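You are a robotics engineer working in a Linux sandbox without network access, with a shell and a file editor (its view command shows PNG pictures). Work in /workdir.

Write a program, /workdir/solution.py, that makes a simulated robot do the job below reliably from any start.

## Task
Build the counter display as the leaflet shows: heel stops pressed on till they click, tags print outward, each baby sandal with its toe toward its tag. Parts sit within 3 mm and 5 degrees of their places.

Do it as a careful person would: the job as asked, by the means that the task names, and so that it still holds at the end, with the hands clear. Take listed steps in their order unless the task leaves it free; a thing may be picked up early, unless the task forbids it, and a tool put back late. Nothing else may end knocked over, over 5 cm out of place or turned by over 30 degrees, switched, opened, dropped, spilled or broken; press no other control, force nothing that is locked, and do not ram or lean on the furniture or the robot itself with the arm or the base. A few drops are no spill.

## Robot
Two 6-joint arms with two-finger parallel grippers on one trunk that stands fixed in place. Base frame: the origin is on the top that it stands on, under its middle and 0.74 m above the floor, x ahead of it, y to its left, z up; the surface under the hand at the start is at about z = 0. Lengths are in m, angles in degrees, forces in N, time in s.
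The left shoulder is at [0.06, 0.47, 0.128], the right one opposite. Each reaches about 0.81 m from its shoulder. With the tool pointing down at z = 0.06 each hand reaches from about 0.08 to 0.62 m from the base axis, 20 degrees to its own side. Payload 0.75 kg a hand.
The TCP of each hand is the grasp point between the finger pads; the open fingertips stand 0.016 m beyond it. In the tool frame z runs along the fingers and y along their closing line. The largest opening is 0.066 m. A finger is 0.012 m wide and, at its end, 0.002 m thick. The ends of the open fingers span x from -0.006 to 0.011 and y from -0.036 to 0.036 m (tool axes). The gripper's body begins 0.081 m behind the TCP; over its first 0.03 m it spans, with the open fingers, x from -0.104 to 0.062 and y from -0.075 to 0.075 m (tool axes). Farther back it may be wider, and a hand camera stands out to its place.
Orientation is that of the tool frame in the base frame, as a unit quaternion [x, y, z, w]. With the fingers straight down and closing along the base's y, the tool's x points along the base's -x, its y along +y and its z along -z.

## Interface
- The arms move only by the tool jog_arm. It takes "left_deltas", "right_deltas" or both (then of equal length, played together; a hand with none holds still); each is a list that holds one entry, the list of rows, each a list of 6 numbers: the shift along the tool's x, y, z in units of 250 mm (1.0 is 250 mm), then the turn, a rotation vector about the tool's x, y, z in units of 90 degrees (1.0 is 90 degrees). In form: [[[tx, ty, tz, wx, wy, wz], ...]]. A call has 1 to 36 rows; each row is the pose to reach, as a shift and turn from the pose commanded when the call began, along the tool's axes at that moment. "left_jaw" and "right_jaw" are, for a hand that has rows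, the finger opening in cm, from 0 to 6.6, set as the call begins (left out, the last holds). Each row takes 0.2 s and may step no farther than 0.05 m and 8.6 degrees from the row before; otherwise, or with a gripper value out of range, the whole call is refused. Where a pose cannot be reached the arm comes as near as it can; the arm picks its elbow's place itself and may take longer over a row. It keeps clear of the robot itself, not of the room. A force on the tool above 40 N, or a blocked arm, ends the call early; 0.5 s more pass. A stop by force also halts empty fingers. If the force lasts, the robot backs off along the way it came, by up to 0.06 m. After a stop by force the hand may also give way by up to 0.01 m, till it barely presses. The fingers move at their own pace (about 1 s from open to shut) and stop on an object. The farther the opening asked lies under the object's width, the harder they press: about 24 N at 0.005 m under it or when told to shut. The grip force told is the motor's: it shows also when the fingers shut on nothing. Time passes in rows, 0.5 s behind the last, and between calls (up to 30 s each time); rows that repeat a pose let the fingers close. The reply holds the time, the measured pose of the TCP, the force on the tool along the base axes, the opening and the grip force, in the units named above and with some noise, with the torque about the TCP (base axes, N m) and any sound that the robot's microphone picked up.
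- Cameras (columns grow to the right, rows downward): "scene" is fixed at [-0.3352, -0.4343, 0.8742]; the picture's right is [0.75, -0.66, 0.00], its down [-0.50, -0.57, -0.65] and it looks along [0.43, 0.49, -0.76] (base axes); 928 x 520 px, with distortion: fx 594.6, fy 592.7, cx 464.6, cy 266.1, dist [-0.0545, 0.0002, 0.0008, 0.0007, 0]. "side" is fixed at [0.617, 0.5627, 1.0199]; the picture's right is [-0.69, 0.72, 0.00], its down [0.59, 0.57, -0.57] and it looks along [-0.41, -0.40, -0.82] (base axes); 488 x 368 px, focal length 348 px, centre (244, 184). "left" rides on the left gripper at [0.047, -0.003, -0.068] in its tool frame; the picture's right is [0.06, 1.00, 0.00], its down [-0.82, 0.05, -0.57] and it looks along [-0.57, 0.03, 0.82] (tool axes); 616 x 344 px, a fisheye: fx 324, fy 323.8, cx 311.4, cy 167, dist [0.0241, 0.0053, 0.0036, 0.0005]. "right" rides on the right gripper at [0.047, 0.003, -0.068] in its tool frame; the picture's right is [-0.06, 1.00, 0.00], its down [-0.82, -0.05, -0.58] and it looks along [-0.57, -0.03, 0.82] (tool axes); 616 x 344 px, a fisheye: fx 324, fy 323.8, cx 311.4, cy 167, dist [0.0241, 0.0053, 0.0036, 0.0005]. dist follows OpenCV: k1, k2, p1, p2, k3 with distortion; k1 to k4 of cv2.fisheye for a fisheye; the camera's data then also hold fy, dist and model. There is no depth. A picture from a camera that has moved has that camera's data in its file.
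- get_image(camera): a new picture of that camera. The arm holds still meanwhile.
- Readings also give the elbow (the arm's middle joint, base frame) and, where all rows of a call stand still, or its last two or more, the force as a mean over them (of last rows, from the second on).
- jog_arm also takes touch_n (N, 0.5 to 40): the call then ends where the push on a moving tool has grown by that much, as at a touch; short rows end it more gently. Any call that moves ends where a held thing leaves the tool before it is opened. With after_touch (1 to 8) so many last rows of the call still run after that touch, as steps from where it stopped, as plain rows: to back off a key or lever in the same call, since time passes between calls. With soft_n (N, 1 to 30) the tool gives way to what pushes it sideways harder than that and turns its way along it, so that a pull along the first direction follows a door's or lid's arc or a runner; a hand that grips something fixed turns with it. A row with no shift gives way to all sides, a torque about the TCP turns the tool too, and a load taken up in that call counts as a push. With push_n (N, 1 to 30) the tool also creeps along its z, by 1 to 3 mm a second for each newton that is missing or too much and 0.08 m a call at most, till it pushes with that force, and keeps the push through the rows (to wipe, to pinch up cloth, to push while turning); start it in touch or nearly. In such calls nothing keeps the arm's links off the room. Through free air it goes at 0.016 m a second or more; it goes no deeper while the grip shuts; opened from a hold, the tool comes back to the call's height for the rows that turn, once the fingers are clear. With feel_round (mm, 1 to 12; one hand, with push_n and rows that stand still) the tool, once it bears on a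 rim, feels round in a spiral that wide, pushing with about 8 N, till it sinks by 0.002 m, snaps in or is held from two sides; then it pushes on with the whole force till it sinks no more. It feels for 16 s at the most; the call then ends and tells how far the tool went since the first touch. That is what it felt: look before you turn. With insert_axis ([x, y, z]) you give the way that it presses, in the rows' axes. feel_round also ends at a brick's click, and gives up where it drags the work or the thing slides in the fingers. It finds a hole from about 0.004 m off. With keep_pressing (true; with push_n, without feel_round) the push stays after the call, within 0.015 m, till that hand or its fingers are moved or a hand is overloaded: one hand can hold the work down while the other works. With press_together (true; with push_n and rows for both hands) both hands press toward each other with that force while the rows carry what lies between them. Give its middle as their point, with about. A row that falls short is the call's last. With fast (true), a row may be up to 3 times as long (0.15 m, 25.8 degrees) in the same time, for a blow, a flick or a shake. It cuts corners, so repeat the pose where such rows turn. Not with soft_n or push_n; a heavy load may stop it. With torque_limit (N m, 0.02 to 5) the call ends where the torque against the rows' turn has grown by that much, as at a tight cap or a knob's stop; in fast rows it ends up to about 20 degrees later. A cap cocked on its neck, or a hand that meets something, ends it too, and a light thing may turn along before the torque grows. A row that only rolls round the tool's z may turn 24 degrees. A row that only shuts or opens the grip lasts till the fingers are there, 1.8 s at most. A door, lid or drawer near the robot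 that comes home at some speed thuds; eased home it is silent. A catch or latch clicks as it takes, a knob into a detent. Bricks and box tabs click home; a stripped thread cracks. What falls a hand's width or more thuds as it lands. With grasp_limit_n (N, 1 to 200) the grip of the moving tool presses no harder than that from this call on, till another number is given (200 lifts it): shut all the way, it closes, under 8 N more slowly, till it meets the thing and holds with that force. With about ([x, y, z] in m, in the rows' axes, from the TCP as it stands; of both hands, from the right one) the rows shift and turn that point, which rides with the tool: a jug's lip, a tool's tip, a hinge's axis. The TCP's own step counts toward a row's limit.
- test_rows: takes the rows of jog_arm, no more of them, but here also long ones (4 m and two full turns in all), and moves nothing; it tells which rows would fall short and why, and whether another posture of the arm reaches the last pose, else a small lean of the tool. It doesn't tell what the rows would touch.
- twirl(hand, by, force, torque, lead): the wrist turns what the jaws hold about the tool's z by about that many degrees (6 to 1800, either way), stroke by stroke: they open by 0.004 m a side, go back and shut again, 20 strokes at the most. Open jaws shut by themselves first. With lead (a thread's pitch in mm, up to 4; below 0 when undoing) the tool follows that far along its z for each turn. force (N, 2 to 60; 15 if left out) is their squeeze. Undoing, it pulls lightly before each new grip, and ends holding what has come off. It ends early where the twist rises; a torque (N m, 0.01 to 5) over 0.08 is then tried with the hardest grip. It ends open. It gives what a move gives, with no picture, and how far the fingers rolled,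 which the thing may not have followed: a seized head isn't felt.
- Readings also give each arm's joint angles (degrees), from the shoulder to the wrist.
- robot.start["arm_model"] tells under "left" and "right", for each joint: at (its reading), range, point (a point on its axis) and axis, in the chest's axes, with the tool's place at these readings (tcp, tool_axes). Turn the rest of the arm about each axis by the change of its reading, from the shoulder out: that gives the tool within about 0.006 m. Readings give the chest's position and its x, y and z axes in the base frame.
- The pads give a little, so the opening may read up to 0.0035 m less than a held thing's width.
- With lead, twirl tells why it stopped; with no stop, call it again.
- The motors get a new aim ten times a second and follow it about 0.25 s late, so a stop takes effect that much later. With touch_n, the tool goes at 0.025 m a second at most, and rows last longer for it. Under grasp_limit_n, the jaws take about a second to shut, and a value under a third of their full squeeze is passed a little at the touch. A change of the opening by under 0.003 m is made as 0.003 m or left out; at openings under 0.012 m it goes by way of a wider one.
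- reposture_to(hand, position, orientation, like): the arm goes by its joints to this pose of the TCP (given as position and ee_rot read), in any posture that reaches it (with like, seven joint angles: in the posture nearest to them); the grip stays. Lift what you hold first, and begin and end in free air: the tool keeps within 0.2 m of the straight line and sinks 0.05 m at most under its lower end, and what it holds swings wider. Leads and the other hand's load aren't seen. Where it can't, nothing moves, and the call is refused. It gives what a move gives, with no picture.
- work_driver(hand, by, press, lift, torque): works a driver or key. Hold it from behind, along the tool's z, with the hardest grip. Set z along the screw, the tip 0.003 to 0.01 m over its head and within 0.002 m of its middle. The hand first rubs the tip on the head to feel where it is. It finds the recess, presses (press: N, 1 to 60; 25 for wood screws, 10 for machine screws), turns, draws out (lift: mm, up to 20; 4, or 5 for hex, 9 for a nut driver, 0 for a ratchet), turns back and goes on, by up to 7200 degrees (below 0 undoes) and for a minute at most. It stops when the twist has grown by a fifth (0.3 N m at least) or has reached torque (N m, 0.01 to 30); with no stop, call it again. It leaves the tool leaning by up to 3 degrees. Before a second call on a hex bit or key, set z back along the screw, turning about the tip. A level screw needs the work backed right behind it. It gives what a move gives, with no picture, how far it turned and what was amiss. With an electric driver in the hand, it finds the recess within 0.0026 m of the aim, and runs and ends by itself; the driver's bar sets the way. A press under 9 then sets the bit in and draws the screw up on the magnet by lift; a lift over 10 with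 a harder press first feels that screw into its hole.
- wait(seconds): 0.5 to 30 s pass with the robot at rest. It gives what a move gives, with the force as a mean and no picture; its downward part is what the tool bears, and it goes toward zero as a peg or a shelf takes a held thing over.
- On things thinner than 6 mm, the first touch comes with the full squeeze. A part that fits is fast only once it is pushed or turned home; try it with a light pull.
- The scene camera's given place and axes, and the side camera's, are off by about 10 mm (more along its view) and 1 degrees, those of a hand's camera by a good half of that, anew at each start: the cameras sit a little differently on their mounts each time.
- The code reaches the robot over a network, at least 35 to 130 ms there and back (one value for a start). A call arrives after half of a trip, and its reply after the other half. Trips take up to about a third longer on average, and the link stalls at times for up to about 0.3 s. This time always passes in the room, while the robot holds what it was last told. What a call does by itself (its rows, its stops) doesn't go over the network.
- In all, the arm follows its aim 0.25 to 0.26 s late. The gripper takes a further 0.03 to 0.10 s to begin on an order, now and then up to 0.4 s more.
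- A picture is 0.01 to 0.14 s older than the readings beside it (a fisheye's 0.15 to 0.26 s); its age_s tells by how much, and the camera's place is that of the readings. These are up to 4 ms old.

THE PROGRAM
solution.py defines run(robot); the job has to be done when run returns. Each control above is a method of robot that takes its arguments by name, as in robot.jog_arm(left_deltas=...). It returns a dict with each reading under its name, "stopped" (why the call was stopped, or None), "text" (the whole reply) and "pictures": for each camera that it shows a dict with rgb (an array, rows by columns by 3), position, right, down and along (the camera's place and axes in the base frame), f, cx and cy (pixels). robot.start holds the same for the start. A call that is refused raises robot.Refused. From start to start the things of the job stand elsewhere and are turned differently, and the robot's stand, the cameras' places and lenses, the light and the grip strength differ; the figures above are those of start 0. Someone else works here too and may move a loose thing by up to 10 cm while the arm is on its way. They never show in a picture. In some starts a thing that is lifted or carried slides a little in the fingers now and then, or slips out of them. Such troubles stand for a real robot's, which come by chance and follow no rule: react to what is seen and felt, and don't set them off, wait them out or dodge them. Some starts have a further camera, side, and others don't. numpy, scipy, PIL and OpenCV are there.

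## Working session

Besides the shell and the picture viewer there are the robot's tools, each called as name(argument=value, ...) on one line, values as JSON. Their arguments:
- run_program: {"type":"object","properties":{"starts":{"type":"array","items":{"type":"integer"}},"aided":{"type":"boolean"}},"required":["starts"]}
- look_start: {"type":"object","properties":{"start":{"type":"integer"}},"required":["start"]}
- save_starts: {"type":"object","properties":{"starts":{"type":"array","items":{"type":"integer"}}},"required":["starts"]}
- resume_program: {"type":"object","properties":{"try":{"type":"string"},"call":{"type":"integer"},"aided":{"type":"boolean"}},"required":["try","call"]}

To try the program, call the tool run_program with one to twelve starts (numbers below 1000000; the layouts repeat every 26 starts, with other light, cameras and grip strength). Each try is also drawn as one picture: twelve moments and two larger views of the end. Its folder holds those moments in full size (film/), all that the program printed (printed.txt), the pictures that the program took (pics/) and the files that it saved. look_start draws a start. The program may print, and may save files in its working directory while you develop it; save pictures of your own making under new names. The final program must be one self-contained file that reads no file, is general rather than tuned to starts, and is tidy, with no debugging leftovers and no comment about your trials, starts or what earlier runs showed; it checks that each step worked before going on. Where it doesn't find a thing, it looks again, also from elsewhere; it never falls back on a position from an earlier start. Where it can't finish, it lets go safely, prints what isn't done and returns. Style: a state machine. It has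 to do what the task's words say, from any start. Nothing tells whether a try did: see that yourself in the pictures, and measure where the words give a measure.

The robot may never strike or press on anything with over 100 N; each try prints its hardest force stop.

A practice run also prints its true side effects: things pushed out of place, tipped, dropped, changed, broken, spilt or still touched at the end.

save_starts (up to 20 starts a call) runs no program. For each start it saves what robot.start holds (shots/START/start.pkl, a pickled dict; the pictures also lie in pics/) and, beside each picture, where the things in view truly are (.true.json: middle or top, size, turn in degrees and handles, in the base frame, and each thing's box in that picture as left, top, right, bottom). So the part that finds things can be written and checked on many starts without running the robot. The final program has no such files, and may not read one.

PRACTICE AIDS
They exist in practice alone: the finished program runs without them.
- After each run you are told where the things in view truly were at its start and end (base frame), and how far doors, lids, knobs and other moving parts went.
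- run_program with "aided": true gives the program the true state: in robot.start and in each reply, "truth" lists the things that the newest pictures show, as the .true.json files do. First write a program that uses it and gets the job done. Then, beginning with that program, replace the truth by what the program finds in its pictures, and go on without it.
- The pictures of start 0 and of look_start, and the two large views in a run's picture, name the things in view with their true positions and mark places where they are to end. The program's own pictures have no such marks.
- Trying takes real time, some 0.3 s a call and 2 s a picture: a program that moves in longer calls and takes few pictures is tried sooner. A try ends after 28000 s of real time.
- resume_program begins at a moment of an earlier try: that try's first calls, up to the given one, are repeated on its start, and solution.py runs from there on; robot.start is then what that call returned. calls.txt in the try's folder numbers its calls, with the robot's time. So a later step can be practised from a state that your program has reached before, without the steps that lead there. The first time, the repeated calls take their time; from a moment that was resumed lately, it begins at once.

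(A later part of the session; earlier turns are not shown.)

```bash
cd /workdir && cat src/a_base.py src/b_space.py src/e_arm.py src/f_route.py
```

```text
"""Builds the counter display: posts, shelves, heel stops, tags and sandals, in the leaflet's order.

Poses are 4x4 matrices in the base frame, in metres and radians. The hand cameras first calibrate both
arms on the base plate. Every part is then located, checked in the hand and checked at its place by
fitting its outline to the edges in a picture.
"""
import itertools
from collections import namedtuple
from functools import cache, partial

import cv2
import numpy as np
from scipy.interpolate import CubicSpline
from scipy.spatial import cKDTree
from scipy.spatial.transform import Rotation

MM = 1e-3
DEG = np.pi / 180
X, Y, Z = np.eye(3)


# ---------------------------------------------------------------- geometry

def pose(place=(0, 0, 0), turn=None):
    T = np.eye(4)
    T[:3, 3] = place
    if turn is not None:
        T[:3, :3] = turn
    return T


def rot_x(a):
    c, s = np.cos(a), np.sin(a)
    return np.array([[1, 0, 0], [0, c, -s], [0, s, c]])


def rot_y(a):
    c, s = np.cos(a), np.sin(a)
    return np.array([[c, 0, s], [0, 1, 0], [-s, 0, c]])


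def rot_z(a):
    c, s = np.cos(a), np.sin(a)
    return np.array([[c, -s, 0], [s, c, 0], [0, 0, 1]])


def rot(vector):
    return cv2.Rodrigues(np.array(vector, float))[0]


def rotvec(R):
    return Rotation.from_matrix(R).as_rotvec()


def inverse(T):
    return pose(-T[:3, :3].T @ T[:3, 3], T[:3, :3].T)


def apply(T, points):
    return np.asarray(points) @ T[:3, :3].T + T[:3, 3]


def shifted(T, by):
    moved = np.array(T)
    moved[..., :3, 3] += by
    return moved


def nudged(T, step):
    """T moved by step[:3] and turned about its own origin by step[3:], both along the outer axes."""
    return pose(T[:3, 3] + step[:3], rot(step[3:]) @ T[:3, :3])


def difference(A, B):
    """The step that nudges B into A."""
    return np.r_[A[:3, 3] - B[:3, 3], rotvec(A[:3, :3] @ B[:3, :3].T)]


def heading(T):
    return np.arctan2(T[1, 0], T[0, 0])


def norm(v):
    return np.linalg.norm(v, axis=-1)


def unit(v):
    return v / (norm(v)[..., None] + 1e-12)


def wrap(a):
    return (a + np.pi) % (2 * np.pi) - np.pi


def line(a, b, n):
    return np.linspace(np.array(a, float), np.array(b, float), n)


def spread(shift, turn, axes=None):
    """The information matrix of a pose known to these deviations along the given axes."""
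    A = np.kron(np.eye(2), np.eye(3) if axes is None else axes)
    sigma = np.r_[np.broadcast_to(shift, 3), np.broadcast_to(turn, 3)]
    return A @ np.diag(sigma ** -2.0) @ A.T


# ---------------------------------------------------------------- kinematics

UPPER_ARM, ELBOW_SET, FOREARM, HAND_LENGTH = np.hypot(0.3, 0.05955), np.arctan2(0.05955, 0.3), 0.3, 0.1997
JOINT_LOW = np.array([-100, -98, 14, -100, 12, -170]) * DEG
JOINT_HIGH = np.array([130, 66, 172, 100, 122, 170]) * DEG
DOWN = np.diag([-1.0, 1.0, -1.0])


class Chain:
    """One arm's joints. side is 1 for the right arm and -1 for the left."""

    def __init__(self, side):
        self.side = side
        self.shoulder = np.array([0.06, -side * 0.47, 0.128])

    def frames(self, q):
        """The frames of the upper arm, the forearm and the tool, each with its z along the link."""
        s = self.side
        turret = rot_z(s * q[0])
        upper = pose(self.shoulder, turret @ rot_y(q[1]))
        elbow = self.shoulder + turret @ rot_y(q[1] + ELBOW_SET)[:, 2] * UPPER_ARM
        fore = pose(elbow, turret @ rot_y(q[1] + q[2]) @ rot_z(s * q[3]))
        R = fore[:3, :3] @ rot_y(q[4]) @ rot_z(s * q[5])
        return upper, fore, pose(elbow + FOREARM * fore[:3, 2] + HAND_LENGTH * R[:, 2], R)

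    def tool(self, q):
        return self.frames(q)[2]

    def jacobian(self, q):
        return np.array([difference(self.tool(q + step), self.tool(q)) for step in 1e-5 * np.eye(6)]).T / 1e-5

    def solve(self, T):
        """The elbow-up joint angles for a tool pose or a stack of them; not a number beyond the arm's length."""
        s = self.side
        x, y, z = np.moveaxis(T[..., :3, 3] - HAND_LENGTH * T[..., :3, 2] - self.shoulder, -1, 0)
        c = (x * x + y * y + z * z - UPPER_ARM ** 2 - FOREARM ** 2) / (2 * UPPER_ARM * FOREARM)
        turn, bend = np.arctan2(y, x), np.arccos(np.where(abs(c) > 1, np.nan, c))
        lean = np.arctan2(np.hypot(x, y), z) - np.arctan2(FOREARM * np.sin(bend), UPPER_ARM + FOREARM * c)
        cos_t, sin_t, cos_p, sin_p = (f(a)[..., None] for a in (turn, lean + bend) for f in (np.cos, np.sin))
        outward, across = cos_t * T[..., 0, :3] + sin_t * T[..., 1, :3], cos_t * T[..., 1, :3] - sin_t * T[..., 0, :3]
        under, along = cos_p * outward - sin_p * T[..., 2, :3], sin_p * outward + cos_p * T[..., 2, :3]
        return np.stack([s * turn, lean - ELBOW_SET, bend + ELBOW_SET, s * np.arctan2(across[..., 2], under[..., 2]),
                         np.arccos(np.clip(along[..., 2], -1, 1)), s * np.arctan2(along[..., 1], -along[..., 0])], -1)


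# ---------------------------------------------------------------- solids and the robot's shape

Solid = namedtuple("Solid", "T half round")


def box(low, high):
    low, high = np.array(low, float), np.array(high, float)
    return Solid(pose((low + high) / 2), (high - low) / 2, False)


def cylinder(radius, bottom, top, x=0.0, y=0.0):
    return Solid(pose((x, y, (bottom + top) / 2)), np.array([radius, radius, (top - bottom) / 2]), True)


def rod(a, b, radius):
    along = unit(b - a)
    across = unit(np.cross(along, Y if abs(along[1]) < 0.9 else X))
    return Solid(pose((a + b) / 2, np.c_[across, np.cross(along, across), along]),
                 np.array([radius, radius, norm(b - a) / 2]), True)


def placed(T, solids):
    return [solid._replace(T=T @ solid.T) for solid in solids]


def skin(solid, step):
    """Points on a solid's surface, about a step apart."""
    axes = [np.linspace(-h, h, int(np.ceil(2 * h / step)) + 1) for h in solid.half]
    grid = np.stack(np.meshgrid(*axes, indexing="ij"), -1).reshape(-1, 3)
    grid = grid[np.isclose(abs(grid), solid.half).any(1)]
    if solid.round:
        grid[:, :2] *= (abs(grid[:, :2]).max(1) / (norm(grid[:, :2]) + 1e-9))[:, None]
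    return apply(solid.T, grid)


class Space:
    """A set of boxes and cylinders that can be asked for distances and lines of sight."""

    SLABS = np.array([X, Y, Z, unit(X + Y), unit(X - Y)])

    def __init__(self, solids):
        self.solids = list(solids)
        self.centre = np.array([s.T[:3, 3] for s in self.solids]).reshape(-1, 3)
        self.axes = np.array([s.T[:3, :3] for s in self.solids]).reshape(-1, 3, 3)
        self.half = np.array([s.half for s in self.solids]).reshape(-1, 3)
        self.round = np.array([s.round for s in self.solids], bool)

    def __add__(self, solids):
        return Space(self.solids + list(solids))

    def distances(self, points, which=slice(None)):
        local = (points[None] - self.centre[which, None]) @ self.axes[which]
        half, is_round = self.half[which, None], self.round[which]
        d = abs(local) - half
        d[is_round, :, 0] = np.hypot(local[is_round, :, 0], local[is_round, :, 1]) - half[is_round, :, 0]
        d[is_round, :, 1] = -1
        return norm(np.maximum(d, 0)) + np.minimum(d.max(-1), 0)

    def gap(self, points, limit=0.03):
        """The least distance of the points from the solids, told only up to the limit."""
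        middle = points.mean(0)
        near = self.distances(middle[None])[:, 0] < norm(points - middle).max() + limit
        return min(limit, self.distances(points, near).min()) if near.any() else limit

    def depth(self, eye, rays, slack=0.0):
        """How far each ray runs from the eye before it meets a solid, grown by the slack."""
        start = ((eye - self.centre)[:, None] @ self.axes) @ self.SLABS.T
        way = (rays[None] @ self.axes) @ self.SLABS.T
        way[abs(way) < 1e-9] = 1e-9
        corners = np.where(self.round, self.half[:, 0], 1e3)
        width = np.c_[self.half, corners, corners][:, None] + slack
        a, b = (-width - start) / way, (width - start) / way
        enter, leave = np.minimum(a, b).max(-1), np.maximum(a, b).min(-1)
        return np.where((enter < leave) & (enter > 0), enter, 9.0).min(0, initial=9.0)

    def hides(self, eye, points):
        return self.depth(eye, unit(points - eye), MM) < norm(points - eye) - 6 * MM


FULL_OPENING = 0.066
FINGERTIP = 0.016
# Sections through a finger: z, then the least and greatest x and y, with y counted from the gripping face.
FINGER_SECTIONS = np.array([[-81, -32, 28, 5, 42], [-68, -32, 28, 5, 34], [-40, -23, 23, 4, 31],
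                            [-25, -17, 17, 3, 20], [0, -8, 11.5, 0, 9], [16, -6, 9, 0, 2.5]]) * MM
PALM = [box((-0.04, -0.075, -0.112), (0.04, 0.075, -0.081)), box((-0.104, -0.035, -0.125), (-0.04, 0.035, -0.081)),
        box((0.04, -0.018, -0.112), (0.062, 0.018, -0.066)), box((-0.035, -0.035, -0.215), (0.035, 0.035, -0.112))]


def finger_skin():
    points = []
    for z in np.r_[np.arange(16, -24, -4), np.arange(-24, -81, -8)] * MM:
        x0, x1, y0, y1 = (np.interp(z, FINGER_SECTIONS[:, 0], column) for column in FINGER_SECTIONS.T[1:])
        points += [(x, y, z) for x in np.linspace(x0, x1, 4) for y in (y0, y1)]
        points += [(x, (y0 + y1) / 2, z) for x in (x0, x1)]
    return np.array(points)


FINGER_SKIN = finger_skin()
PALM_SKIN = np.vstack([skin(solid, step) for solid, step in zip(PALM, (0.016, 0.016, 0.014, 0.035))])


def fingers_skin(opening):
    one = FINGER_SKIN + Y * opening / 2
    return np.vstack([one, one * [1, -1, 1]])


def link_solids(frames):
    """The upper arm, the forearm and the hand."""
    upper, fore, tool = frames
    return (placed(upper, [box((-0.03, -0.035, -0.03), (0.08, 0.035, 0.335))])
            + placed(fore, [box((-0.035, -0.045, -0.03), (0.035, 0.045, FOREARM + 0.03))])
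            + placed(tool, PALM + [box((-0.03, -0.07, -0.081), (0.03, 0.07, FINGERTIP))]))


def trunk_solids():
    solids = [cylinder(0.051, 0, 0.09), rod(np.array([0, 0, 0.07]), np.array([-0.165, 0, 0.565]), 0.03),
              box((-0.19, -0.07, 0.55), (-0.03, 0.07, 0.75))]
    for y in (0.47, -0.47):
        solids += [placed(pose((0.06, y, 0), rot_z(turn * DEG)), [box((-0.104, -0.043, 0), (0.104, 0.043, 0.02))])[0] for turn in range(0, 180, 45)]
        solids += [cylinder(0.075, 0, 0.085, 0.06, y), cylinder(0.05, 0, 0.16, 0.06, y),
                   box((-0.14, y - 0.1, 0), (0, y + 0.1, 0.06))]
    return solids


TRUNK = trunk_solids()
TABLE = box((-1, -1.5, -0.2), (1.5, 1.5, 0))


# ---------------------------------------------------------------- arms

FRICTION_BAND = np.array([0.12, 0.55, 0.35, 0.2, 0.25, 0.2]) * DEG
GIVE = np.array([0.2, 0.19, 0.24, 0.7, 0.7, 0.7]) * DEG  # how far each joint yields to one newton metre
SHOULDER = np.eye(6)[1]
# Expected size of an arm's faults: joint zeros, camera place and turn, shoulder place and turn, tool place.
FAULT_SIZE = np.r_[np.array([1.5, 1, 1, 3, 2, 3]) * DEG, [7 * MM] * 3, [0.6 * DEG] * 3,
                   [0.7 * MM] * 3, np.array([0.5, 0.5, 0.05]) * DEG, [0.5 * MM] * 3]


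class Trouble(Exception):
    """A step did not go as planned."""


class Arm:
    """One arm. Joint angles are the ones that its motors read; poses are calibrated."""

    def __init__(self, robot, name):
        self.robot, self.name = robot, name
        side = 1 if name == "right" else -1
        self.chain = Chain(side)
        self.nominal_mount = pose((0.0469, side * 0.0028, -0.068), rot_z(-side * 176.55 * DEG) @ rot_y(35.08 * DEG) @ rot_z(-90 * DEG))
        self.calibrate(np.zeros(len(FAULT_SIZE)))
        self.play, self.sag, self.clicks = np.zeros(6), np.zeros(6), 0
        self.take(robot.start)
        self.aim = self.q
        self.rested = True
        self.first_picture = robot.start["pictures"][name]
        self.table_colour = table_colour(self.preview(self.q))

    def calibrate(self, fault):
        shoulder = pose(self.chain.shoulder)
        self.fault, self.zeros, self.tip = fault, fault[:6], pose(fault[18:])
        self.mount = nudged(self.nominal_mount, fault[6:12])
        self.stand = nudged(shoulder, fault[12:18]) @ inverse(shoulder)

    def frames(self, q):
        upper, fore, tool = self.chain.frames(q + self.zeros)
        return self.stand @ upper, self.stand @ fore, self.stand @ tool @ self.tip

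    def tool(self, q=None):
        return self.frames(self.q if q is None else q)[2]

    def camera(self, q):
        return self.tool(q) @ self.mount

    def slopes(self, function):
        """How each fault nudges the pose that the function returns."""
        fault, T, columns = self.fault, function(), []
        for step in 1e-5 * np.eye(len(fault)):
            self.calibrate(fault + step)
            columns.append(difference(function(), T) / 1e-5)
        self.calibrate(fault)
        return np.array(columns).T

    def solve(self, T):
        return self.chain.solve(inverse(self.stand) @ T @ inverse(self.tip)) - self.zeros

    def joints(self, T):
        """The joint readings that put the tool at this pose, or None."""
        q = self.solve(T)
        return q if np.all((q > JOINT_LOW) & (q < JOINT_HIGH)) else None

    def strain(self, T):
        """How awkward each of the tool poses is for the arm; infinite where it is out of reach."""
        q = self.solve(T)
        spare = np.minimum(q - JOINT_LOW, JOINT_HIGH - q) / DEG
        cost = ((ramp(spare, 15, 0) ** 2).sum(-1) + 4 * ramp(spare[..., 2], 30, 0) ** 2
                + (q[..., 3] / (50 * DEG)) ** 2 + (q[..., 5] / (200 * DEG)) ** 2)
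        return np.where(spare.min(-1) > 4, cost, np.inf)

    def take(self, reply):
        """Takes over the readings; the rounded joint angles and tool pose refine each other."""
        self.reply, self.opening = reply, reply[self.name + "_gripper_width"]
        self.bearing, self.squeeze = reply[self.name + "_force"][2], reply[self.name + "_finger_force"]
        self.clicks += any(text.startswith("heard") and ("snap" in text or "click" in text) for text in reply["text"].splitlines())
        q = np.delete(reply[self.name + "_joint angles"], 2) * DEG
        read = pose(reply[self.name + "_position"], Rotation.from_quat(reply[self.name + "_ee_rot"]).as_matrix())
        J, weight = self.chain.jacobian(q), spread(0.1 * MM, 0.05 * DEG)
        self.q = q + np.linalg.solve(J.T @ weight @ J + spread(0.03 * DEG, 0.03 * DEG), J.T @ weight @ difference(read, self.chain.tool(q)))

    def rows(self, aims):
        back = inverse(self.chain.tool(self.aim))
        steps = [back @ self.chain.tool(q) for q in aims]
        return [[[float(v) for v in np.r_[T[:3, 3] / 0.25, rotvec(T[:3, :3]) / (np.pi / 2)]] for T in steps]]

    def send(self, aims, jaw=None, **options):
        """Runs one call through these joint aims."""
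        order = {self.name + "_deltas": self.rows(aims), **options}
        if jaw is not None:
            order[self.name + "_jaw"] = float(np.clip(jaw, 0, FULL_OPENING) * 100)
        was, steps = self.q, np.diff([self.aim] + list(aims), axis=0)
        self.take(self.robot.jog_arm(**order))
        if self.reply["stopped"] or "out of reach" in self.reply["text"]:
            self.aim, self.play, self.rested = self.q, np.zeros(6), False
            raise Trouble(f"the {self.name} arm was stopped: {self.reply['stopped'] or 'out of reach'}")
        far = abs(steps).sum(0) > 4 * FRICTION_BAND
        for step in np.where(far, steps, (steps.sum(0) - self.q + was) / len(steps)):
            self.play = np.clip(self.play + step / FRICTION_BAND, -1, 1)
        self.aim, self.rested = aims[-1], len(aims) > 2 and np.array_equal(aims[-1], aims[-3])

    def divide(self, a, b, stride):
        """Joint aims from a to b that move the tool by no more than the stride each."""
        n = max(1, int(np.ceil(abs(b - a).max() / (stride * 200 * DEG))))
        while True:
            aims = line(a, b, n + 1)
            tools = [self.chain.tool(q) for q in aims]
            steps = np.array([difference(A, B) for A, B in zip(tools[1:], tools)])
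            if norm(steps[:, :3]).max() <= stride and norm(steps[:, 3:]).max() <= stride * 180 * DEG:
                return list(aims[1:])
            n += 1 + n // 8

    def follow(self, path, jaw=None, stride=0.044):
        """Goes through the joint waypoints and comes to rest."""
        aims = []
        for a, b in zip([self.aim] + path, path):
            aims += self.divide(a, b, stride) + [b]
        aims += [aims[-1]] * 2
        for part in np.array_split(aims, 1 + len(aims) // 30):
            self.send(list(part), jaw)

    def glide(self, T, step=0.015, touching=False):
        """Moves the tool straight to a pose, aiming beyond it by the friction and by the sag last seen in free air."""
        start = self.tool()
        way = difference(T, start)
        count = int(max(norm(way[:3]) / step, norm(way[3:]) / (5 * DEG))) + 1
        path = [self.joints(nudged(start, way * share)) for share in np.arange(1, count + 1) / count]
        if any(q is None for q in path):
            raise Trouble(f"the {self.name} arm cannot reach that far")
        if not touching:
            self.sag = self.aim - self.q - self.play * FRICTION_BAND
        moves = abs(path[-1] - self.q) > 0.5 * FRICTION_BAND.min()
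        play = np.where(moves, 0.25 * self.play + 0.75 * np.sign(path[-1] - self.q), self.play)
        aims = [q + self.sag + play * FRICTION_BAND for q in path]
        self.send(self.divide(self.aim, aims[0], 0.04) + aims[1:] + aims[-1:] * 2)

    def rise(self, height):
        """Lifts the tool straight off what it touches, by as much of this height as it reaches."""
        heights = [h for h in np.linspace(0, height, 9) if self.joints(shifted(self.tool(), Z * h)) is not None]
        self.glide(shifted(self.tool(), Z * max(heights, default=0.0)), touching=True)

    def line_up(self, T, point, tolerance):
        """Brings the tool to where a dip of the shoulder alone takes a point of it to its place under the pose T.

        The joints stick and slip, so each try ends a little off; the shoulder moves the hand almost straight down."""
        goal, target = self.joints(T), apply(T, point)
        if goal is None:
            raise Trouble(f"the {self.name} arm cannot reach that far")
        arc = (apply(self.tool(goal + 0.01 * SHOULDER), point) - target) / 0.01
        self.glide(shifted(T, Z * 0.016))
        self.glide(self.tool(goal + SHOULDER * 0.008 / arc[2]))
        for k in range(8):
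            miss = apply(self.tool(self.q + SHOULDER * (goal - self.q)), point) - target
            note("   miss", (miss - arc * miss[2] / arc[2])[:2] / MM, "h %.1f" % ((apply(self.tool(), point) - target)[2] / MM), (self.q - goal) / DEG * 10)  # dev
            if norm(miss - arc * miss[2] / arc[2]) < tolerance * (1 + k / 8):
                break
            self.glide(self.tool(goal + SHOULDER * min(self.q[1] - goal[1], 0.004 / arc[2])))

    def sink(self, point, level):
        """Dips by the shoulder until a point of the tool is at this height or something bears it."""
        free = np.clip(self.bearing, 2, 8)
        for _ in range(5):
            left = apply(self.tool(), point)[2] - level
            if left < 0 or self.bearing > free + 5:
                break
            turn = max(left + MM, 2.5 * MM) / -self.chain.jacobian(self.q)[2, 1] + (1 - self.play[1]) * FRICTION_BAND[1]
            self.send([self.aim + SHOULDER * turn * share for share in (0.4, 0.7, 1.0, 1.0, 1.0)])
            self.play[1] = 1.0
            note("   sink %.1f -> %.1f" % (left / MM, (apply(self.tool(), point)[2] - level) / MM), self.reply[self.name + "_force"])  # dev

    def bear_down(self, point, force, turn):
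        """Adds about this force, straight down, to what a point of the tool presses with, and turns the tool a little."""
        J, lever = self.chain.jacobian(self.q), self.tool()[:3, :3] @ point
        torques = J.T @ np.r_[-Z, np.cross(Z, lever)] * force
        self.send([self.aim + GIVE * torques + np.linalg.solve(J, np.r_[0, 0, 0, turn])] * 4)

    def set_jaw(self, opening, **options):
        self.send([self.aim] * 3, opening, **options)

    def reset_aim(self):
        """Makes the present pose the commanded one, which a stopped call leaves unknown."""
        self.aim, self.play = self.q, np.zeros(6)
        T = self.chain.tool(self.aim)
        self.take(self.robot.reposture_to(hand=self.name, position=T[:3, 3].tolist(), like=list(self.reply[self.name + "_joint angles"]),
                                          orientation=Rotation.from_matrix(T[:3, :3]).as_quat().tolist()))

    def preview(self, q):
        """The geometry of a view from these joint angles."""
        return View(self.first_picture, self, q)

    def look(self):
        if not self.rested:
            self.send([self.aim] * 3)
        return View(self.robot.get_image(camera=self.name)["pictures"][self.name], self, self.q)


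# ---------------------------------------------------------------- routes through free air

UPPER_ARM_SOLID = box((-0.03, -0.035, -0.03), (0.08, 0.035, 0.335))
UPPER_SKIN = skin(box((-0.03, -0.035, 0.18), (0.08, 0.035, 0.335)), 0.055)
FORE_SKIN = skin(box((-0.035, -0.045, -0.03), (0.035, 0.045, FOREARM + 0.03)), 0.046)
LEVERS = np.array([0.8, 0.8, 0.55, 0.3, 0.33, 0.14])
ROUTE_MARGIN = 0.022


def perch(arm, bearing, radius, z, tilt=0.0):
    """A tool pose in the arm's own plane; the bearing counts from straight ahead toward the middle."""
    turn = rot_z(arm.chain.side * bearing)
    return pose(arm.chain.shoulder * [1, 1, 0] + turn @ X * radius + Z * z, turn @ rot_y(tilt) @ DOWN)


class Router:
    """Finds an arm's way through a space, with what its hand carries (points in the tool frame)."""

    def __init__(self, arm, space, opening, load=()):
        self.arm, self.space = arm, space
        self.tips = np.vstack([fingers_skin(opening), np.reshape(load, (-1, 3))])
        self.own = Space([UPPER_ARM_SOLID])

    def body_gap(self, q, limit):
        """The room round the arm behind the fingers, and between the hand and the upper arm."""
        upper, fore, tool = self.arm.frames(q)
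        for points in (apply(tool, PALM_SKIN), apply(fore, FORE_SKIN), apply(upper, UPPER_SKIN)):
            limit = self.space.gap(points, limit)
        return self.own.gap(apply(inverse(upper) @ tool, np.vstack([PALM_SKIN[::3], self.tips[::3]])), limit)

    def gap(self, q, limit=0.06):
        return self.space.gap(apply(self.arm.tool(q), self.tips), self.body_gap(q, limit))

    def is_free(self, a, b, margin_a=ROUTE_MARGIN, margin_b=ROUTE_MARGIN):
        """Whether the straight way in the joints keeps the margin, which may taper toward its ends."""
        length, gone = abs(b - a) @ LEVERS + 1e-9, 0.0
        while gone < length:
            margin = min(ROUTE_MARGIN, margin_a + 0.1 * gone, margin_b + 0.1 * (length - gone))
            spare = self.gap(a + (b - a) * gone / length) - margin
            if spare < 0:
                return False
            gone += max(0.008, 1.3 * spare)
        return True

    def ways_out(self, q):
        """Short straight ways from q into freer air, as lists of waypoints."""
        T, ways = self.arm.tool(q), [[q]]
        margin = self.gap(q) - 2 * MM
        inward = unit((self.arm.chain.shoulder - T[:3, 3]) * [1, 1, 0])
        for direction in (Z, -T[:3, 2], unit(Z + inward), unit(Z - inward)):
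            way = [q]
            for rise in (0.04, 0.09, 0.15, 0.22):
                step = self.arm.joints(shifted(T, direction * rise))
                if step is None or not self.is_free(way[-1], step, margin + 0.1 * (rise - 0.04)):
                    break
                way = way + [step]
                ways.append(way)
        return ways

    def route(self, a, b):
        """Joint waypoints from a to b, or None."""
        margin_a, margin_b = self.gap(a) - 2 * MM, self.gap(b) - 2 * MM
        if self.is_free(a, b, margin_a, margin_b):
            return [b]
        outs, ins = self.ways_out(a), self.ways_out(b)
        random = np.random.default_rng(0)
        vias = [[]]
        for _ in range(30):
            bearing = random.uniform(min(a[0], b[0]) - 0.3, max(a[0], b[0]) + 0.3)
            q = self.arm.joints(perch(self.arm, bearing, random.uniform(0.22, 0.42), random.uniform(0.2, 0.34), random.uniform(-0.3, 0.3)))
            if q is not None and self.gap(q) > 1.5 * ROUTE_MARGIN:
                vias.append([np.r_[q[:5], random.choice([a[5], b[5], 0.0])]])
        options = [(out, via, back[::-1]) for out in outs for via in vias for back in ins]
        options.sort(key=lambda option: (abs(np.diff(sum(option, []), axis=0)) @ LEVERS).sum() + 0.5 * len(option[1]))
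        known = {}
        for out, via, back in options:
            legs = list(zip([out[-1]] + via, via + [back[0]]))
            for p, q in legs:
                key = p.tobytes(), q.tobytes()
                if key not in known:
                    known[key] = self.is_free(p, q, margin_a if p is a else ROUTE_MARGIN, margin_b if q is b else ROUTE_MARGIN)
                if not known[key]:
                    break
            else:
                return self.shortened(out + via + back, margin_a, margin_b)[1:]
        return None

    def shortened(self, path, margin_a, margin_b):
        k = 1
        while k < len(path) - 1:
            if self.is_free(path[k - 1], path[k + 1], margin_a if k == 1 else ROUTE_MARGIN, margin_b if k == len(path) - 2 else ROUTE_MARGIN):
                path = path[:k] + path[k + 1:]
            else:
                k += 1
        return path
```

```bash
cd /workdir && cat src/c_view.py src/d_parts.py
```

```text
# ---------------------------------------------------------------- pictures and outline fitting

# A stretch of outline: points, the directions along it and out of it, and the image feature that is high inside.
Edge = namedtuple("Edge", "points along outward feature weight")
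Fit = namedtuple("Fit", "T information matched expected")


def edge(points, along, outward, feature, weight=1.0):
    points = np.asarray(points, float)
    return Edge(points, np.broadcast_to(along, points.shape), np.broadcast_to(outward, points.shape), feature, weight)


def straight(a, b, n, outward, feature, weight=1.0):
    a, b = np.array(a, float), np.array(b, float)
    return edge(a + (np.arange(n)[:, None] + 0.5) / n * (b - a), unit(b - a), outward, feature, weight)


def arc(centre, radius, angles, feature, weight=1.0, sense=1):
    out = np.c_[np.cos(angles), np.sin(angles), np.zeros(len(angles))]
    return edge(np.asarray(centre) + radius * out, np.cross(Z, out), sense * out, feature, weight)


def rounded_rectangle(half_x, half_y, radius, z, step, feature):
    edges = []
    for k in range(4):
        R = rot_z(k * np.pi / 2)
        a, b = (half_x, half_y) if k % 2 == 0 else (half_y, half_x)
        edges.append(straight(R @ (a, radius - b, z), R @ (a, b - radius, z), int(2 * (b - radius) / step), R @ X, feature))
        edges.append(arc(R @ (a - radius, b - radius, z), radius, (k + np.array([0.2, 0.5, 0.8])) * np.pi / 2, feature))
    return edges


def finger_outline(opening):
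    """The fingers' straight edges as the hand camera sees them, in the tool frame."""
    edges = []
    for side in (1, -1):
        def at(x, y, z):
            return np.array([x, side * (y + opening / 2 / MM), z]) * MM
        edges += [straight(at(-16.85, 4.14, -25), at(-3.0, 0.27, 12.7), 14, -side * Y, "dark"),
                  straight(at(-0.5, -0.06, 16), at(4.5, -0.04, 16), 3, -side * Y, "dark"),
                  straight(at(8.4, 2.72, 14), at(15.3, 17.57, -20), 14, X, "dark")]
    return edges


FINGER_SHADOW = np.array([[-32, 8.4, -67], [-16.85, 4.1, -25], [-1.8, 0, 16], [8, 0, 16], [8, 1.9, 16], [17.8, 23.2, -33],
                          [21.5, 31, -40], [25.3, 31, -50], [26, 45, -62], [-32, 60, -67]]) * MM


class View:
    """One picture of a hand camera, with the camera's calibrated pose."""

    def __init__(self, picture, arm, q):
        self.picture, self.arm, self.q, self.opening = picture, arm, q, arm.opening
        self.robot_shape = []
        self.rgb = np.asarray(picture["rgb"], np.float32)
        self.focal = np.array([picture["f"], picture.get("fy", picture["f"])])
        self.centre = np.array([picture["cx"], picture["cy"]])
        self.lens = np.r_[np.array(picture["dist"][:4])[::-1], 1.0]
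        self.features = {}
        self.refresh()

    def refresh(self):
        """Takes over the arm's present calibration."""
        self.tool = self.arm.tool(self.q)
        self.T = self.arm.camera(self.q)
        self.eye = self.T[:3, 3]
        blocked = np.zeros(self.rgb.shape[:2], np.uint8)
        rim = np.vstack([line(a, b, 8) for a, b in zip(FINGER_SHADOW, FINGER_SHADOW[1:])]) + Y * self.opening / 2
        for side in (1, -1):
            uv = self.project(apply(self.tool, rim * [1, side, 1]))
            cv2.fillPoly(blocked, [np.round(uv).astype(np.int32)], 1)
        self.blocked = cv2.dilate(blocked, np.ones((7, 7), np.uint8)).astype(np.float32)

    def project(self, points):
        local = (points - self.eye) @ self.T[:3, :3]
        off_axis = np.hypot(local[..., 0], local[..., 1]) + 1e-12
        angle = np.minimum(np.arctan2(off_axis, local[..., 2]), 1.7)
        return local[..., :2] * (angle * np.polyval(self.lens, angle ** 2) / off_axis)[..., None] * self.focal + self.centre

    def rays(self, uv):
        flat = (np.asarray(uv, float) - self.centre) / self.focal
        angles = np.linspace(0, 1.5, 300)
        angle = np.interp(norm(flat), angles * np.polyval(self.lens, angles ** 2), angles)[..., None]
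        return np.concatenate([unit(flat) * np.sin(angle), np.cos(angle)], -1) @ self.T[:3, :3].T

    def on_level(self, uv, z):
        """Where the pixels' rays meet the plane at this height."""
        rays = self.rays(uv)
        return self.eye + rays * ((z - self.eye[2]) / np.minimum(rays[..., 2:], -1e-3))

    def sample(self, image, uv, outside=0):
        uv = uv.astype(np.float32)
        flat = uv.reshape(len(uv), -1, 2)
        values = cv2.remap(image, flat[..., 0], flat[..., 1], cv2.INTER_LINEAR, borderValue=(outside,) * 4)
        return values.reshape(uv.shape[:-1] + image.shape[2:])

    def is_clear(self, uv):
        """Whether the pixels lie in the picture and beside the fingers."""
        return self.sample(self.blocked, uv, outside=1) < 0.01

    def depth_image(self, space, slack):
        height, width = self.rgb.shape[:2]
        uv = np.stack(np.meshgrid(np.arange(1.5, width, 4), np.arange(1.5, height, 4)), -1)
        depth = space.depth(self.eye, self.rays(uv.reshape(-1, 2)), slack).reshape(uv.shape[:2])
        return cv2.resize(depth.astype(np.float32), (width, height), interpolation=cv2.INTER_NEAREST)

    def feature(self, name):
        if name not in self.features:
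            self.features[name] = FEATURES[name](self.feature, self).astype(np.float32)
        return self.features[name]

    def match(self, edges, T, reach, occluders=None, masked=True):
        """Seeks the picture's edge across each outline point, up to reach pixels away."""
        points = np.vstack([e.points for e in edges])
        along, outward = (np.vstack([getattr(e, key) for e in edges]) @ T[:3, :3].T for key in ("along", "outward"))
        names = np.concatenate([[e.feature] * len(e.points) for e in edges])
        weights = np.concatenate([[e.weight] * len(e.points) for e in edges])
        world = apply(T, points)
        uv = self.project(world)
        tangent = unit(self.project(world + 1e-4 * along) - uv)
        normal = np.c_[-tangent[:, 1], tangent[:, 0]]
        normal *= np.sign(((self.project(world + 1e-4 * outward) - uv) * normal).sum(1))[:, None]
        steps = np.arange(-reach - 2, reach + 2.01, 0.5)
        comb = uv[:, None] + steps[:, None] * normal[:, None]
        clear = self.is_clear(comb) if masked else self.sample(np.ones_like(self.rgb[..., 0]), comb) > 0.99
        clear = clear[:, :-8] & clear[:, 8:]
        visible = clear[:, 2 * reach]
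        if occluders is not None:
            visible = visible & ~occluders.hides(self.eye, world)
        colour = sum(self.sample(self.rgb, comb + k * tangent[:, None]) for k in (-1, 0, 1)) / 3
        slope = norm(colour[:, 2:] - colour[:, :-2])
        inside = np.zeros(comb.shape[:2], np.float32)
        for name in set(names):
            inside[names == name] = self.sample(self.feature(name), comb[names == name])
        drop = np.clip(inside[:, :-8] - inside[:, 8:], 0, 1)
        before, peak, after = slope[:, 2:-4], slope[:, 3:-3], slope[:, 4:-2]
        score = np.sqrt(peak) * drop * (clear & (peak >= before) & (peak > after) & (drop > 0.2) & (peak > 3))
        best = np.argmax(score / (1 + (steps[4:-4] / (reach + 1)) ** 2), 1)
        at = np.arange(len(uv)), best
        offset = steps[4:-4][best] + 0.25 * (before - after)[at] / np.minimum((before - 2 * peak + after)[at], -1e-6)
        good = visible & (score[at] > 0)
        inner, outer = colour[:, :-8][at].mean(1), colour[:, 8:][at].mean(1)
        bloom = np.sign(inner - outer) * np.interp(np.maximum(inner, outer), (215, 245), (0.2, 0.8))
        found = uv + offset[:, None] * normal
        return Match(self, points[good], found[good], normal[good], weights[good], bloom[good], weights[visible].sum())


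class Match(namedtuple("Match", "view points found normal weights bloom expected")):
    """Outline points with the edge pixels found for them; bloom is how far glare may have pushed each one."""

    def misses(self, T):
        """The pixel distances at this pose, and how they change with a nudge of it."""
        world = apply(T, self.points)
        uv = self.view.project(world[None] + np.r_[[np.zeros(3)], 1e-5 * np.eye(3)][:, None])
        across = ((uv - self.found) * self.normal).sum(-1)
        slope = (across[1:] - across[0]).T / 1e-5
        return across[0], np.c_[slope, np.cross(world - T[:3, 3], slope)]


def fit_outline(views, outline, start, prior, reaches=(8, 4, 2), occluders=None, masked=True, roughness=0.0):
    """Moves a pose until outline(eye in the pose's frame) lies on the edges in all views."""
    T, glare = start, np.zeros(len(views))
    tolerance = max(1.0, *(roughness * view.focal[0] / norm(start[:3, 3] - view.eye) for view in views))
    for reach in np.maximum(reaches, round(2 * tolerance)):
        matches = [v.match(outline(apply(inverse(T), v.eye)), T, reach, occluders, masked) for v in views]
        for softness in (0.6, 0.3, 0.2):
            information, pull, matched = np.zeros((6, 6)), prior @ difference(T, start), 0.0
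            for k, match in enumerate(matches):
                raw, slope = match.misses(T)
                miss = raw + glare[k] * match.bloom
                weight = match.weights / (1 + (miss / (softness * reach + 0.1)) ** 2) / max(0.6, 0.4 * reach) ** 2
                stiffness, coupling = 1 + weight @ match.bloom ** 2, slope.T @ (weight * match.bloom)
                glare[k] = -(weight * match.bloom) @ raw / stiffness
                information += slope.T @ (slope * weight[:, None]) - np.outer(coupling, coupling) / stiffness
                pull += slope.T @ (weight * raw) + coupling * glare[k]
                matched += match.weights[abs(miss) < tolerance].sum()
            T = nudged(T, -np.linalg.solve(information + prior, pull))
    return Fit(T, information, matched, sum(match.expected for match in matches))


def support(fit):
    return fit.matched / max(fit.expected, 1.0)


def colour_axes(rgb):
    """Lightness, warmth (red against blue) and greenness, as logarithms."""
    r, g, b = np.moveaxis(np.log(rgb + 8), -1, 0)
    return np.stack([np.log(rgb.mean(-1) + 8), r - b, g - (r + b) / 2], -1)


def table_colour(view):
    """The colour of the large cool-toned surface in a picture."""
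    colours = colour_axes(cv2.GaussianBlur(view.rgb, (0, 0), 2))[view.blocked == 0]
    colours = colours[colours[:, 0] > np.percentile(colours[:, 0], 90) - 1.0]
    return np.median(colours[colours[:, 1] < np.percentile(colours[:, 1], 5) + 0.1], 0)


def ramp(values, low, high):
    return np.clip((values - low) / (high - low), 0, 1)


FEATURES = {
    "colour": lambda f, view: colour_axes(cv2.GaussianBlur(view.rgb, (0, 0), 0.7)) - view.arm.table_colour,
    "light": lambda f, view: 2 * np.log(view.rgb.mean(2) + 8),
    "dark": lambda f, view: -f("light"),
    "lightness": lambda f, view: f("colour")[..., 0],
    "warmth": lambda f, view: f("colour")[..., 1],
    "coolness": lambda f, view: -f("warmth"),
    "tint": lambda f, view: f("colour")[..., 2],
    "redness": lambda f, view: -2 * f("tint"),
    "greenness": lambda f, view: 4 * np.maximum(f("tint"), 0) - 0.3 * f("lightness") - 0.5 * np.maximum(f("warmth"), 0.5),
    "blueness": lambda f, view: -f("lightness") - np.maximum(f("warmth"), 0.1),
    "wood": lambda f, view: ramp(f("warmth"), 0.45, 0.6) * ramp(f("tint"), -0.12, -0.07) * ramp(f("tint"), 0.14, 0.1),
    "red": lambda f, view: ramp(f("tint"), -0.09, -0.16),
    "green": lambda f, view: ramp(f("tint"), 0.06, 0.11) * ramp(f("warmth"), 0.62, 0.55),
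    "blue": lambda f, view: ramp(f("warmth"), 0.1, 0.03) * ramp(-10 * f("tint") - 0.8 * f("lightness") - 2 * f("warmth"), 0.4, 0.7),
    "black": lambda f, view: (ramp(f("lightness"), -0.15, -0.45) * ramp(f("warmth"), 0.0, 0.08) * ramp(f("warmth"), 0.4, 0.3)
                              * ramp(abs(f("tint")), 0.07, 0.05)),
    "table": lambda f, view: ramp(f("warmth"), 0.2, 0.12) * ramp(f("lightness"), -0.6, -0.4) * ramp(f("lightness"), 0.45, 0.3),
}


# ---------------------------------------------------------------- the plate

PLATE_TOP = 0.024
COLUMNS = (0.085, 0.0, -0.085)
PEG_ROWS = (0.07, -0.03)
SLOT_ROW = -0.097
PEG_HEIGHT = 0.014


def round_outline(eye, radius, bottom, top, feature, n, x=0.0, y=0.0, weight=1.0):
    """The silhouette of a cylinder along z: its bottom rim, its top rim and its sides."""
    towards = np.arctan2(eye[1] - y, eye[0] - x)
    width = np.arccos(min(1.0, radius / max(np.hypot(eye[0] - x, eye[1] - y), 1e-6)))
    edges = []
    for z, end in ((bottom, -1), (top, 1)):
        span = (width, 2 * np.pi - width) if end * (eye[2] - z) > 0 else (-width, width)
        count = int(radius * (span[1] - span[0]) / (3.5 * MM) + 1.5) * (span[1] - span[0] > 0.6)
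        rim = arc((x, y, z), radius, towards + np.linspace(*span, count + 2)[1:-1], feature, weight)
        edges.append(rim._replace(outward=rim.outward + end * Z))
    for a in (towards + width, towards - width) if width > 0.3 else ():
        out = rot_z(a) @ X
        edges.append(straight((x, y, bottom) + radius * out, (x, y, top) + radius * out, n, out, feature, weight))
    return edges


def plate_outline(eye):
    """The plate in its own frame, which lies on the table under its middle with the slots toward -x."""
    edges = rounded_rectangle(0.11475, 0.12975, 0.012, PLATE_TOP - 0.0006, 0.008, "light")
    for y in COLUMNS:
        for out, half, length, n in ((X, 0.0052, 0.02, 8), (-X, 0.0052, 0.02, 8), (Y, 0.0228, 0.003, 2), (-Y, 0.0228, 0.003, 2)):
            middle, along = np.array([SLOT_ROW, y, PLATE_TOP - 0.0006]) + half * out, np.cross(Z, out)
            middle[2] -= 0.5 * MM * ((eye - middle) @ out < 0)
            edges.append(straight(middle - length * along, middle + length * along, n, -out, "light"))
        for x in PEG_ROWS:
            edges += round_outline(eye, 0.00485, PLATE_TOP + 0.002, PLATE_TOP + 0.011, "dark", 3, x, y, weight=0.5)[2:]
    return edges


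PLATE_SOLIDS = [box((-0.115, -0.13, 0), (0.115, 0.13, PLATE_TOP))] + [
    cylinder(0.005, PLATE_TOP, PLATE_TOP + PEG_HEIGHT, x, y) for x in PEG_ROWS for y in COLUMNS]


# ---------------------------------------------------------------- the loose parts
# Each part's frame lies under its middle and has the plate's axes once the part is in its place.

def only(stretch, keep):
    return Edge(stretch.points[keep], stretch.along[keep], stretch.outward[keep], stretch.feature, stretch.weight)


def beside(eye, edges, solid):
    """The edges without the points that are seen before or behind the solid."""
    space = Space([solid])
    return [only(e, space.depth(eye, unit(e.points - eye), 0.5 * MM) > 1) for e in edges]


# A way to pinch a part: the point between the pads, how far down the fingers it lies, the turn of the
# closing line from y, the part's width there, the hand's tilts about that line, and a cost.
Pinch = namedtuple("Pinch", "point depth turn width tilts cost")


class Kind:
    """What all kinds of part share. A rest is a pose in which the part can lie on the table; the
    fingers keep above the height `floor` on it; it sinks by `engage` onto or into its seat. It may
    shift and turn by `play` between the pads; its outline is good to `roughness`."""

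    is_round, has_mark, least_support, least_paint = False, False, 0.6, 0.5
    play, roughness, rests = (0.7 * MM, 0.7 * DEG), 0.0, [pose()]
    leeway, slips = (5 * MM, 6 * DEG), [pose()]

    def paints(self):
        return [self.paint] * len(self.solids)


class Post(Kind):
    family, paint, is_round, radius = "post", "wood", True, 0.013
    floor, engage = 0.005, PEG_HEIGHT

    def __init__(self, name, length):
        self.name, self.length = name, length
        self.solids = [cylinder(self.radius, 0, length), cylinder(0.005, length, length + 0.008)]
        self.rests = [pose(), pose((-length / 2, 0, self.radius), rot_y(90 * DEG))]
        self.pinches = [Pinch((0, 0, length - drop), 0.004, 0, 0.026, range(-60, 61, 15), cost)
                        for drop, cost in ((min(0.03, 0.4 * length), 0), (0.008, 1))]

    def outline(self, eye):
        body = round_outline(eye, 0.01285, 0.0003, self.length - 0.0004, "warmth", int(self.length / 0.005))
        tenon = round_outline(eye, 0.0049, self.length, self.length + 0.0068, "warmth", 3)[1:]
        return beside(eye, body, self.solids[1]) + beside(eye, tenon, self.solids[0])


class Shelf(Kind):
    family, name, paint, has_mark = "shelf", "shelf", "wood", True
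    thickness, pin, pin_top = 0.008, 0.075, 0.017
    solids = [box((-0.088, -0.029, 0), (0.088, 0.029, thickness)), cylinder(0.003, thickness, pin_top, pin)]
    floor, engage = 0.0015, 0.008
    leeway, slips = (4 * MM, 2.2 * DEG), [pose(), pose(Z * 0.0045, rot_y(4.3 * DEG)), pose(Z * 0.0045, rot_y(-4.3 * DEG))]
    pinches = [Pinch((x, 0, 0.004), 0.01, 0, 0.058, range(-30, 31, 10), (x / 0.02) ** 2) for x in (0, -0.02, 0.02, -0.045, 0.045, -0.068, 0.068)]

    def outline(self, eye):
        edges = []
        for e in rounded_rectangle(0.0879, 0.02895, 0.01, self.thickness, 0.0065, "warmth"):
            facing = (unit(eye - e.points) * e.outward).sum(1) > 0.2
            edges += [only(e, ~facing), only(e, facing)._replace(feature="light")]
        for x in (-0.05, 0.05):
            rim = arc((x, 0, self.thickness), 0.0053, np.arange(0, 360, 30) * DEG, "light", sense=-1)
            facing = (unit(eye - rim.points) * rim.outward).sum(1) > 0.1
            edges += [only(rim, facing), only(rim, ~facing)._replace(feature="warmth", weight=0.5)]
        return edges

    def outline_with_pin(self, eye):
        return self.outline(eye) + round_outline(eye, 0.0029, self.thickness + MM, self.pin_top - 0.0005, "coolness", 4, self.pin)[1:]

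    def mark(self, view, T, occluders):
        """Evidence that the pin stands at the end where this pose has it."""
        evidence = 0.0
        for end in (1, -1):
            head = apply(T, [(end * self.pin, 0, self.pin_top - MM)])
            ray = unit(head[0] - view.eye) @ T[:3, :3]
            behind = np.array([end * self.pin, 0]) + ray[:2] * (self.pin_top - self.thickness) / max(-ray[2], 0.1)
            patch = view.project(head + MM * np.array([(0, 0, 0), X, -X, Y, -Y]) @ T[:3, :3].T)
            if np.all(abs(behind) < (0.084, 0.024)) and view.is_clear(patch).all() and not occluders.hides(view.eye, head)[0]:
                grey = 1 - 2 * ramp(view.sample(view.feature("warmth"), patch).min(), 0.4, 0.65)
                evidence += end * grey * min(2.0, (0.3 / norm(head[0] - view.eye)) ** 2)
        return evidence


class Stop(Kind):
    family, name, paint, is_round, radius, length = "stop", "heel stop", "black", True, 0.01, 0.022
    least_paint, solids = 0.3, [cylinder(radius, 0, length)]
    rests = [pose(), pose((-length / 2, 0, radius), rot_y(90 * DEG))]
    floor, engage = 0.003, 0.009
    pinches = [Pinch((0, 0, 0.013), 0.005, 0, 0.02, range(-50, 51, 10), 0)]

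    def outline(self, eye):
        edges = round_outline(eye, 0.00985, 0.0008, 0.0195, "dark", 6)
        crown = round_outline(eye, 0.0083, 0, self.length, "dark", 1)[1]
        return edges[:1] + edges[2:] + [crown if abs(unit(eye - Z * self.length)[2]) < 0.85 else edges[1]]


class Tag(Kind):
    """A small slab with its print toward -x."""

    family, has_mark = "tag", True
    solids = [box((-0.0045, -0.022, 0), (0.0045, 0.022, 0.034))]
    rests = [pose(), pose((-0.017, 0, 0.0045), rot_y(90 * DEG))]
    floor, engage = 0.012, 0.008
    pinches = [Pinch((0, 0, 0.026), 0.006, 0, 0.044, range(-60, 61, 10), 0), Pinch((0, 0, 0.026), 0.006, 90 * DEG, 0.009, range(-45, 46, 15), 0)]

    def __init__(self, colour):
        self.name, self.paint = colour + " tag", colour

    def outline(self, eye):
        middle, half = self.solids[0].T[:3, 3], self.solids[0].half
        faces = [(sign * np.eye(3)[k], half[k]) for k in range(3) for sign in (1, -1)]
        edges = []
        for (a, ha), (b, hb) in itertools.product(faces, faces):
            if a @ b == 0 and (eye - middle) @ a > ha and (eye - middle) @ b <= hb:
                centre, reach = middle + a * ha + b * hb, np.cross(a, b) * (half - MM)
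                edges.append(straight(centre - reach, centre + reach, int(norm(reach) / 0.002) + 1, a + b, self.paint + "ness"))
        return edges

    def mark(self, view, T, occluders):
        """Evidence that the print is on the face where this pose has it."""
        towards = apply(inverse(T), view.eye) - Z * 0.017
        sharpness, face = abs(unit(towards)[0]) / norm(towards), np.sign(towards[0])
        y, z = (axis.ravel() for axis in np.meshgrid(np.arange(-17, 18), np.arange(5, 30)))
        points = apply(T, np.c_[np.full(len(y), face * 4.5), y, z] * MM)
        uv = view.project(points)
        clear = view.is_clear(uv) & ~occluders.hides(view.eye, points)
        if sharpness < 0.7 or clear.mean() < 0.7:
            return 0.0
        text = (z >= 23) | ((z >= 13) & (abs(y) <= 11))
        terms = np.c_[text, np.ones(len(y)), y, z][clear]
        brighter = np.linalg.lstsq(terms, view.sample(view.feature("lightness"), uv)[clear], rcond=None)[0][0]
        return face * (1 - 2 * ramp(brighter, 0.02, 0.1)) * min(2.0, sharpness ** 2 / 2)


class Sandal(Kind):
    """A sole with its toe toward -x, arched bands over it and a strap round the heel."""

    family, least_support, play, roughness = "sandal", 0.45, (2.5 * MM, 3 * DEG), 0.7 * MM
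    half_length, sole_top, floor, engage, leeway = 0.0675, 0.0107, 0.0025, 0.0, (2.2 * MM, 3 * DEG)
    pinches = [Pinch((0.012, 0.0022, 0.006), 0.01, 0, 0.035, range(-40, 41, 10), 0)]
    STATIONS = np.linspace(-90, 90, 11) * DEG
    LEFT = CubicSpline(STATIONS, np.array([0, 6.6, 17.1, 21.7, 22.9, 19.4, 17.9, 17.2, 14.6, 8.8, -0.3]) * MM)
    RIGHT = CubicSpline(STATIONS, np.array([0, -10, -20.1, -22.5, -22.1, -15.1, -13.6, -15.5, -14.4, -8.4, -0.3]) * MM)

    def __init__(self, colour, bands, heel_height):
        """Each band is given in mm: where its left and right feet stand, its width and its height."""
        self.name, self.paint = colour + " sandal", colour
        stations = np.linspace(-90, 90, 31) * DEG
        x = self.half_length * np.sin(stations)
        self.sole = np.c_[np.r_[x, x[-2::-1]], np.r_[self.RIGHT(stations), self.LEFT(stations[-2::-1])], np.full(61, self.sole_top)]
        self.ribbons = [self.band(*np.array(band) * MM) for band in bands]
        around = np.linspace(-90, 90, 13) * DEG
        loop = np.vstack([[22, -15], np.c_[34 + 28.4 * np.cos(around), 0.2 + 14.9 * np.sin(around)], [22, 15.4]])
        loop = np.c_[loop, heel_height + 0.165 * (loop[:, 0] - 36)] * MM
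        self.ribbons.append((loop + Z * 0.0032, loop - Z * 0.0032))
        for foot, head in ((15.8, 14.4), (-14.8, -14)):
            upright = line((44.8, foot, 10.8), (44.8, head, heel_height), 5) * MM
            self.ribbons.append((upright + X * 0.0031, upright - X * 0.0031))
        top = max(rail[:, 2].max() for ribbon in self.ribbons for rail in ribbon)
        self.solids = [box((-0.0675, -0.023, 0), (-0.005, 0.023, self.sole_top)), box((-0.005, -0.016, 0), (0.0675, 0.019, self.sole_top)),
                       box((-0.05, -0.021, self.sole_top), (-0.01, 0.021, 0.031)), box((-0.005, -0.015, self.sole_top), (0.033, 0.018, top)),
                       box((0.033, -0.015, self.sole_top), (0.063, 0.016, (heel_height + 7) * MM))]

    def paints(self):
        return ["wood"] * 2 + [self.paint] * 3

    def band(self, left, right, width, height):
        angles, middle, rails = np.linspace(2, 178, 19) * DEG, (left + right) / 2, []
        for side in (1, -1):
            x = middle + (left - right) / 2 * np.cos(angles) + side * width / 2
            a, b = self.LEFT(np.arcsin(x / self.half_length)), self.RIGHT(np.arcsin(x / self.half_length))
            rise = height + 0.325 * (x - middle) - self.sole_top
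            rails.append(np.c_[x, (a + b) / 2 + ((a - b) / 2 - 0.0004) * np.cos(angles), self.sole_top + rise * np.sin(angles) ** 0.95])
        return rails

    def outline(self, eye):
        ahead = unit(Z * 0.02 - eye)
        across = unit(np.cross(ahead, (0.3, 0.2, 1)))
        axes = np.c_[across, np.cross(ahead, across), ahead]

        def pixels(points):
            local = (points - eye) @ axes
            return np.clip(local[..., :2] / np.maximum(local[..., 2:], 0.005) * norm(eye) * 1500 + 200, 0, 399)

        def is_bare(points):
            u, v = np.round(pixels(points)).astype(int).T
            return straps[v, u] == 0

        def sideways(points, along, outward):
            side = np.cross(unit(points - eye), along)
            lean = (unit(side) * outward).sum(1)
            return unit(side) * np.sign(lean)[:, None], (abs(lean) > 0.15) & (norm(side) > 0.3)

        straps = np.zeros((400, 400), np.uint8)
        for a, b in self.ribbons:
            for quad in pixels(np.stack([a[1:], a[:-1], b[:-1], b[1:]], 1)):
                cv2.fillConvexPoly(straps, (quad * 16).astype(np.int32), 1, shift=4)
        points, along = (self.sole[1:] + self.sole[:-1]) / 2, unit(np.diff(self.sole, axis=0))
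        outward = np.cross(along, Z)
        points[(unit(eye - points) * outward).sum(1) > 0.05, 2] = 0.0012
        side, keep = sideways(points, along, outward)
        edges = [only(edge(points, along, outward, "warmth", 0.7), keep & is_bare(points + side * 2 * MM) & is_bare(points - side * 2 * MM))]
        for rail, other in (pair for ribbon in self.ribbons for pair in (ribbon, ribbon[::-1])):
            points, along = (rail[1:] + rail[:-1]) / 2, unit(np.diff(rail, axis=0))
            face = unit(np.cross(along, (rail - other)[1:]))
            side, keep = sideways(points, along, np.cross(face, along))
            keep &= is_bare(points + side * 1.5 * MM) & is_bare(points + side * 2.5 * MM)
            points = points + 0.8 * MM * face * np.sign((face * side).sum(1))[:, None]
            edges.append(only(edge(points, along, side, self.paint + "ness"), keep))
        return edges


POSTS = [Post("short post", 0.04), Post("medium post", 0.075), Post("tall post", 0.11)]
SHELF, STOP = Shelf(), Stop()
TAGS = [Tag(colour) for colour in ("red", "blue", "green")]
SANDALS = [Sandal("red", [(-36.3, -36.1, 21.2, 25.4), (21.9, 11, 21.3, 51.4)], 38.3),
           Sandal("blue", [(-44, -44.1, 11.1, 22.5), (-26.6, -26.5, 12.1, 28.7), (0.3, 16.3, 13.8, 45.6), (16.2, -1.9, 14.1, 43.8)], 33.2),
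           Sandal("green", [(-42.5, -13.6, 13.1, 30.3), (-14, -43.2, 14, 32.3), (23.2, 13.7, 11.3, 51.4)], 36.2)]
```

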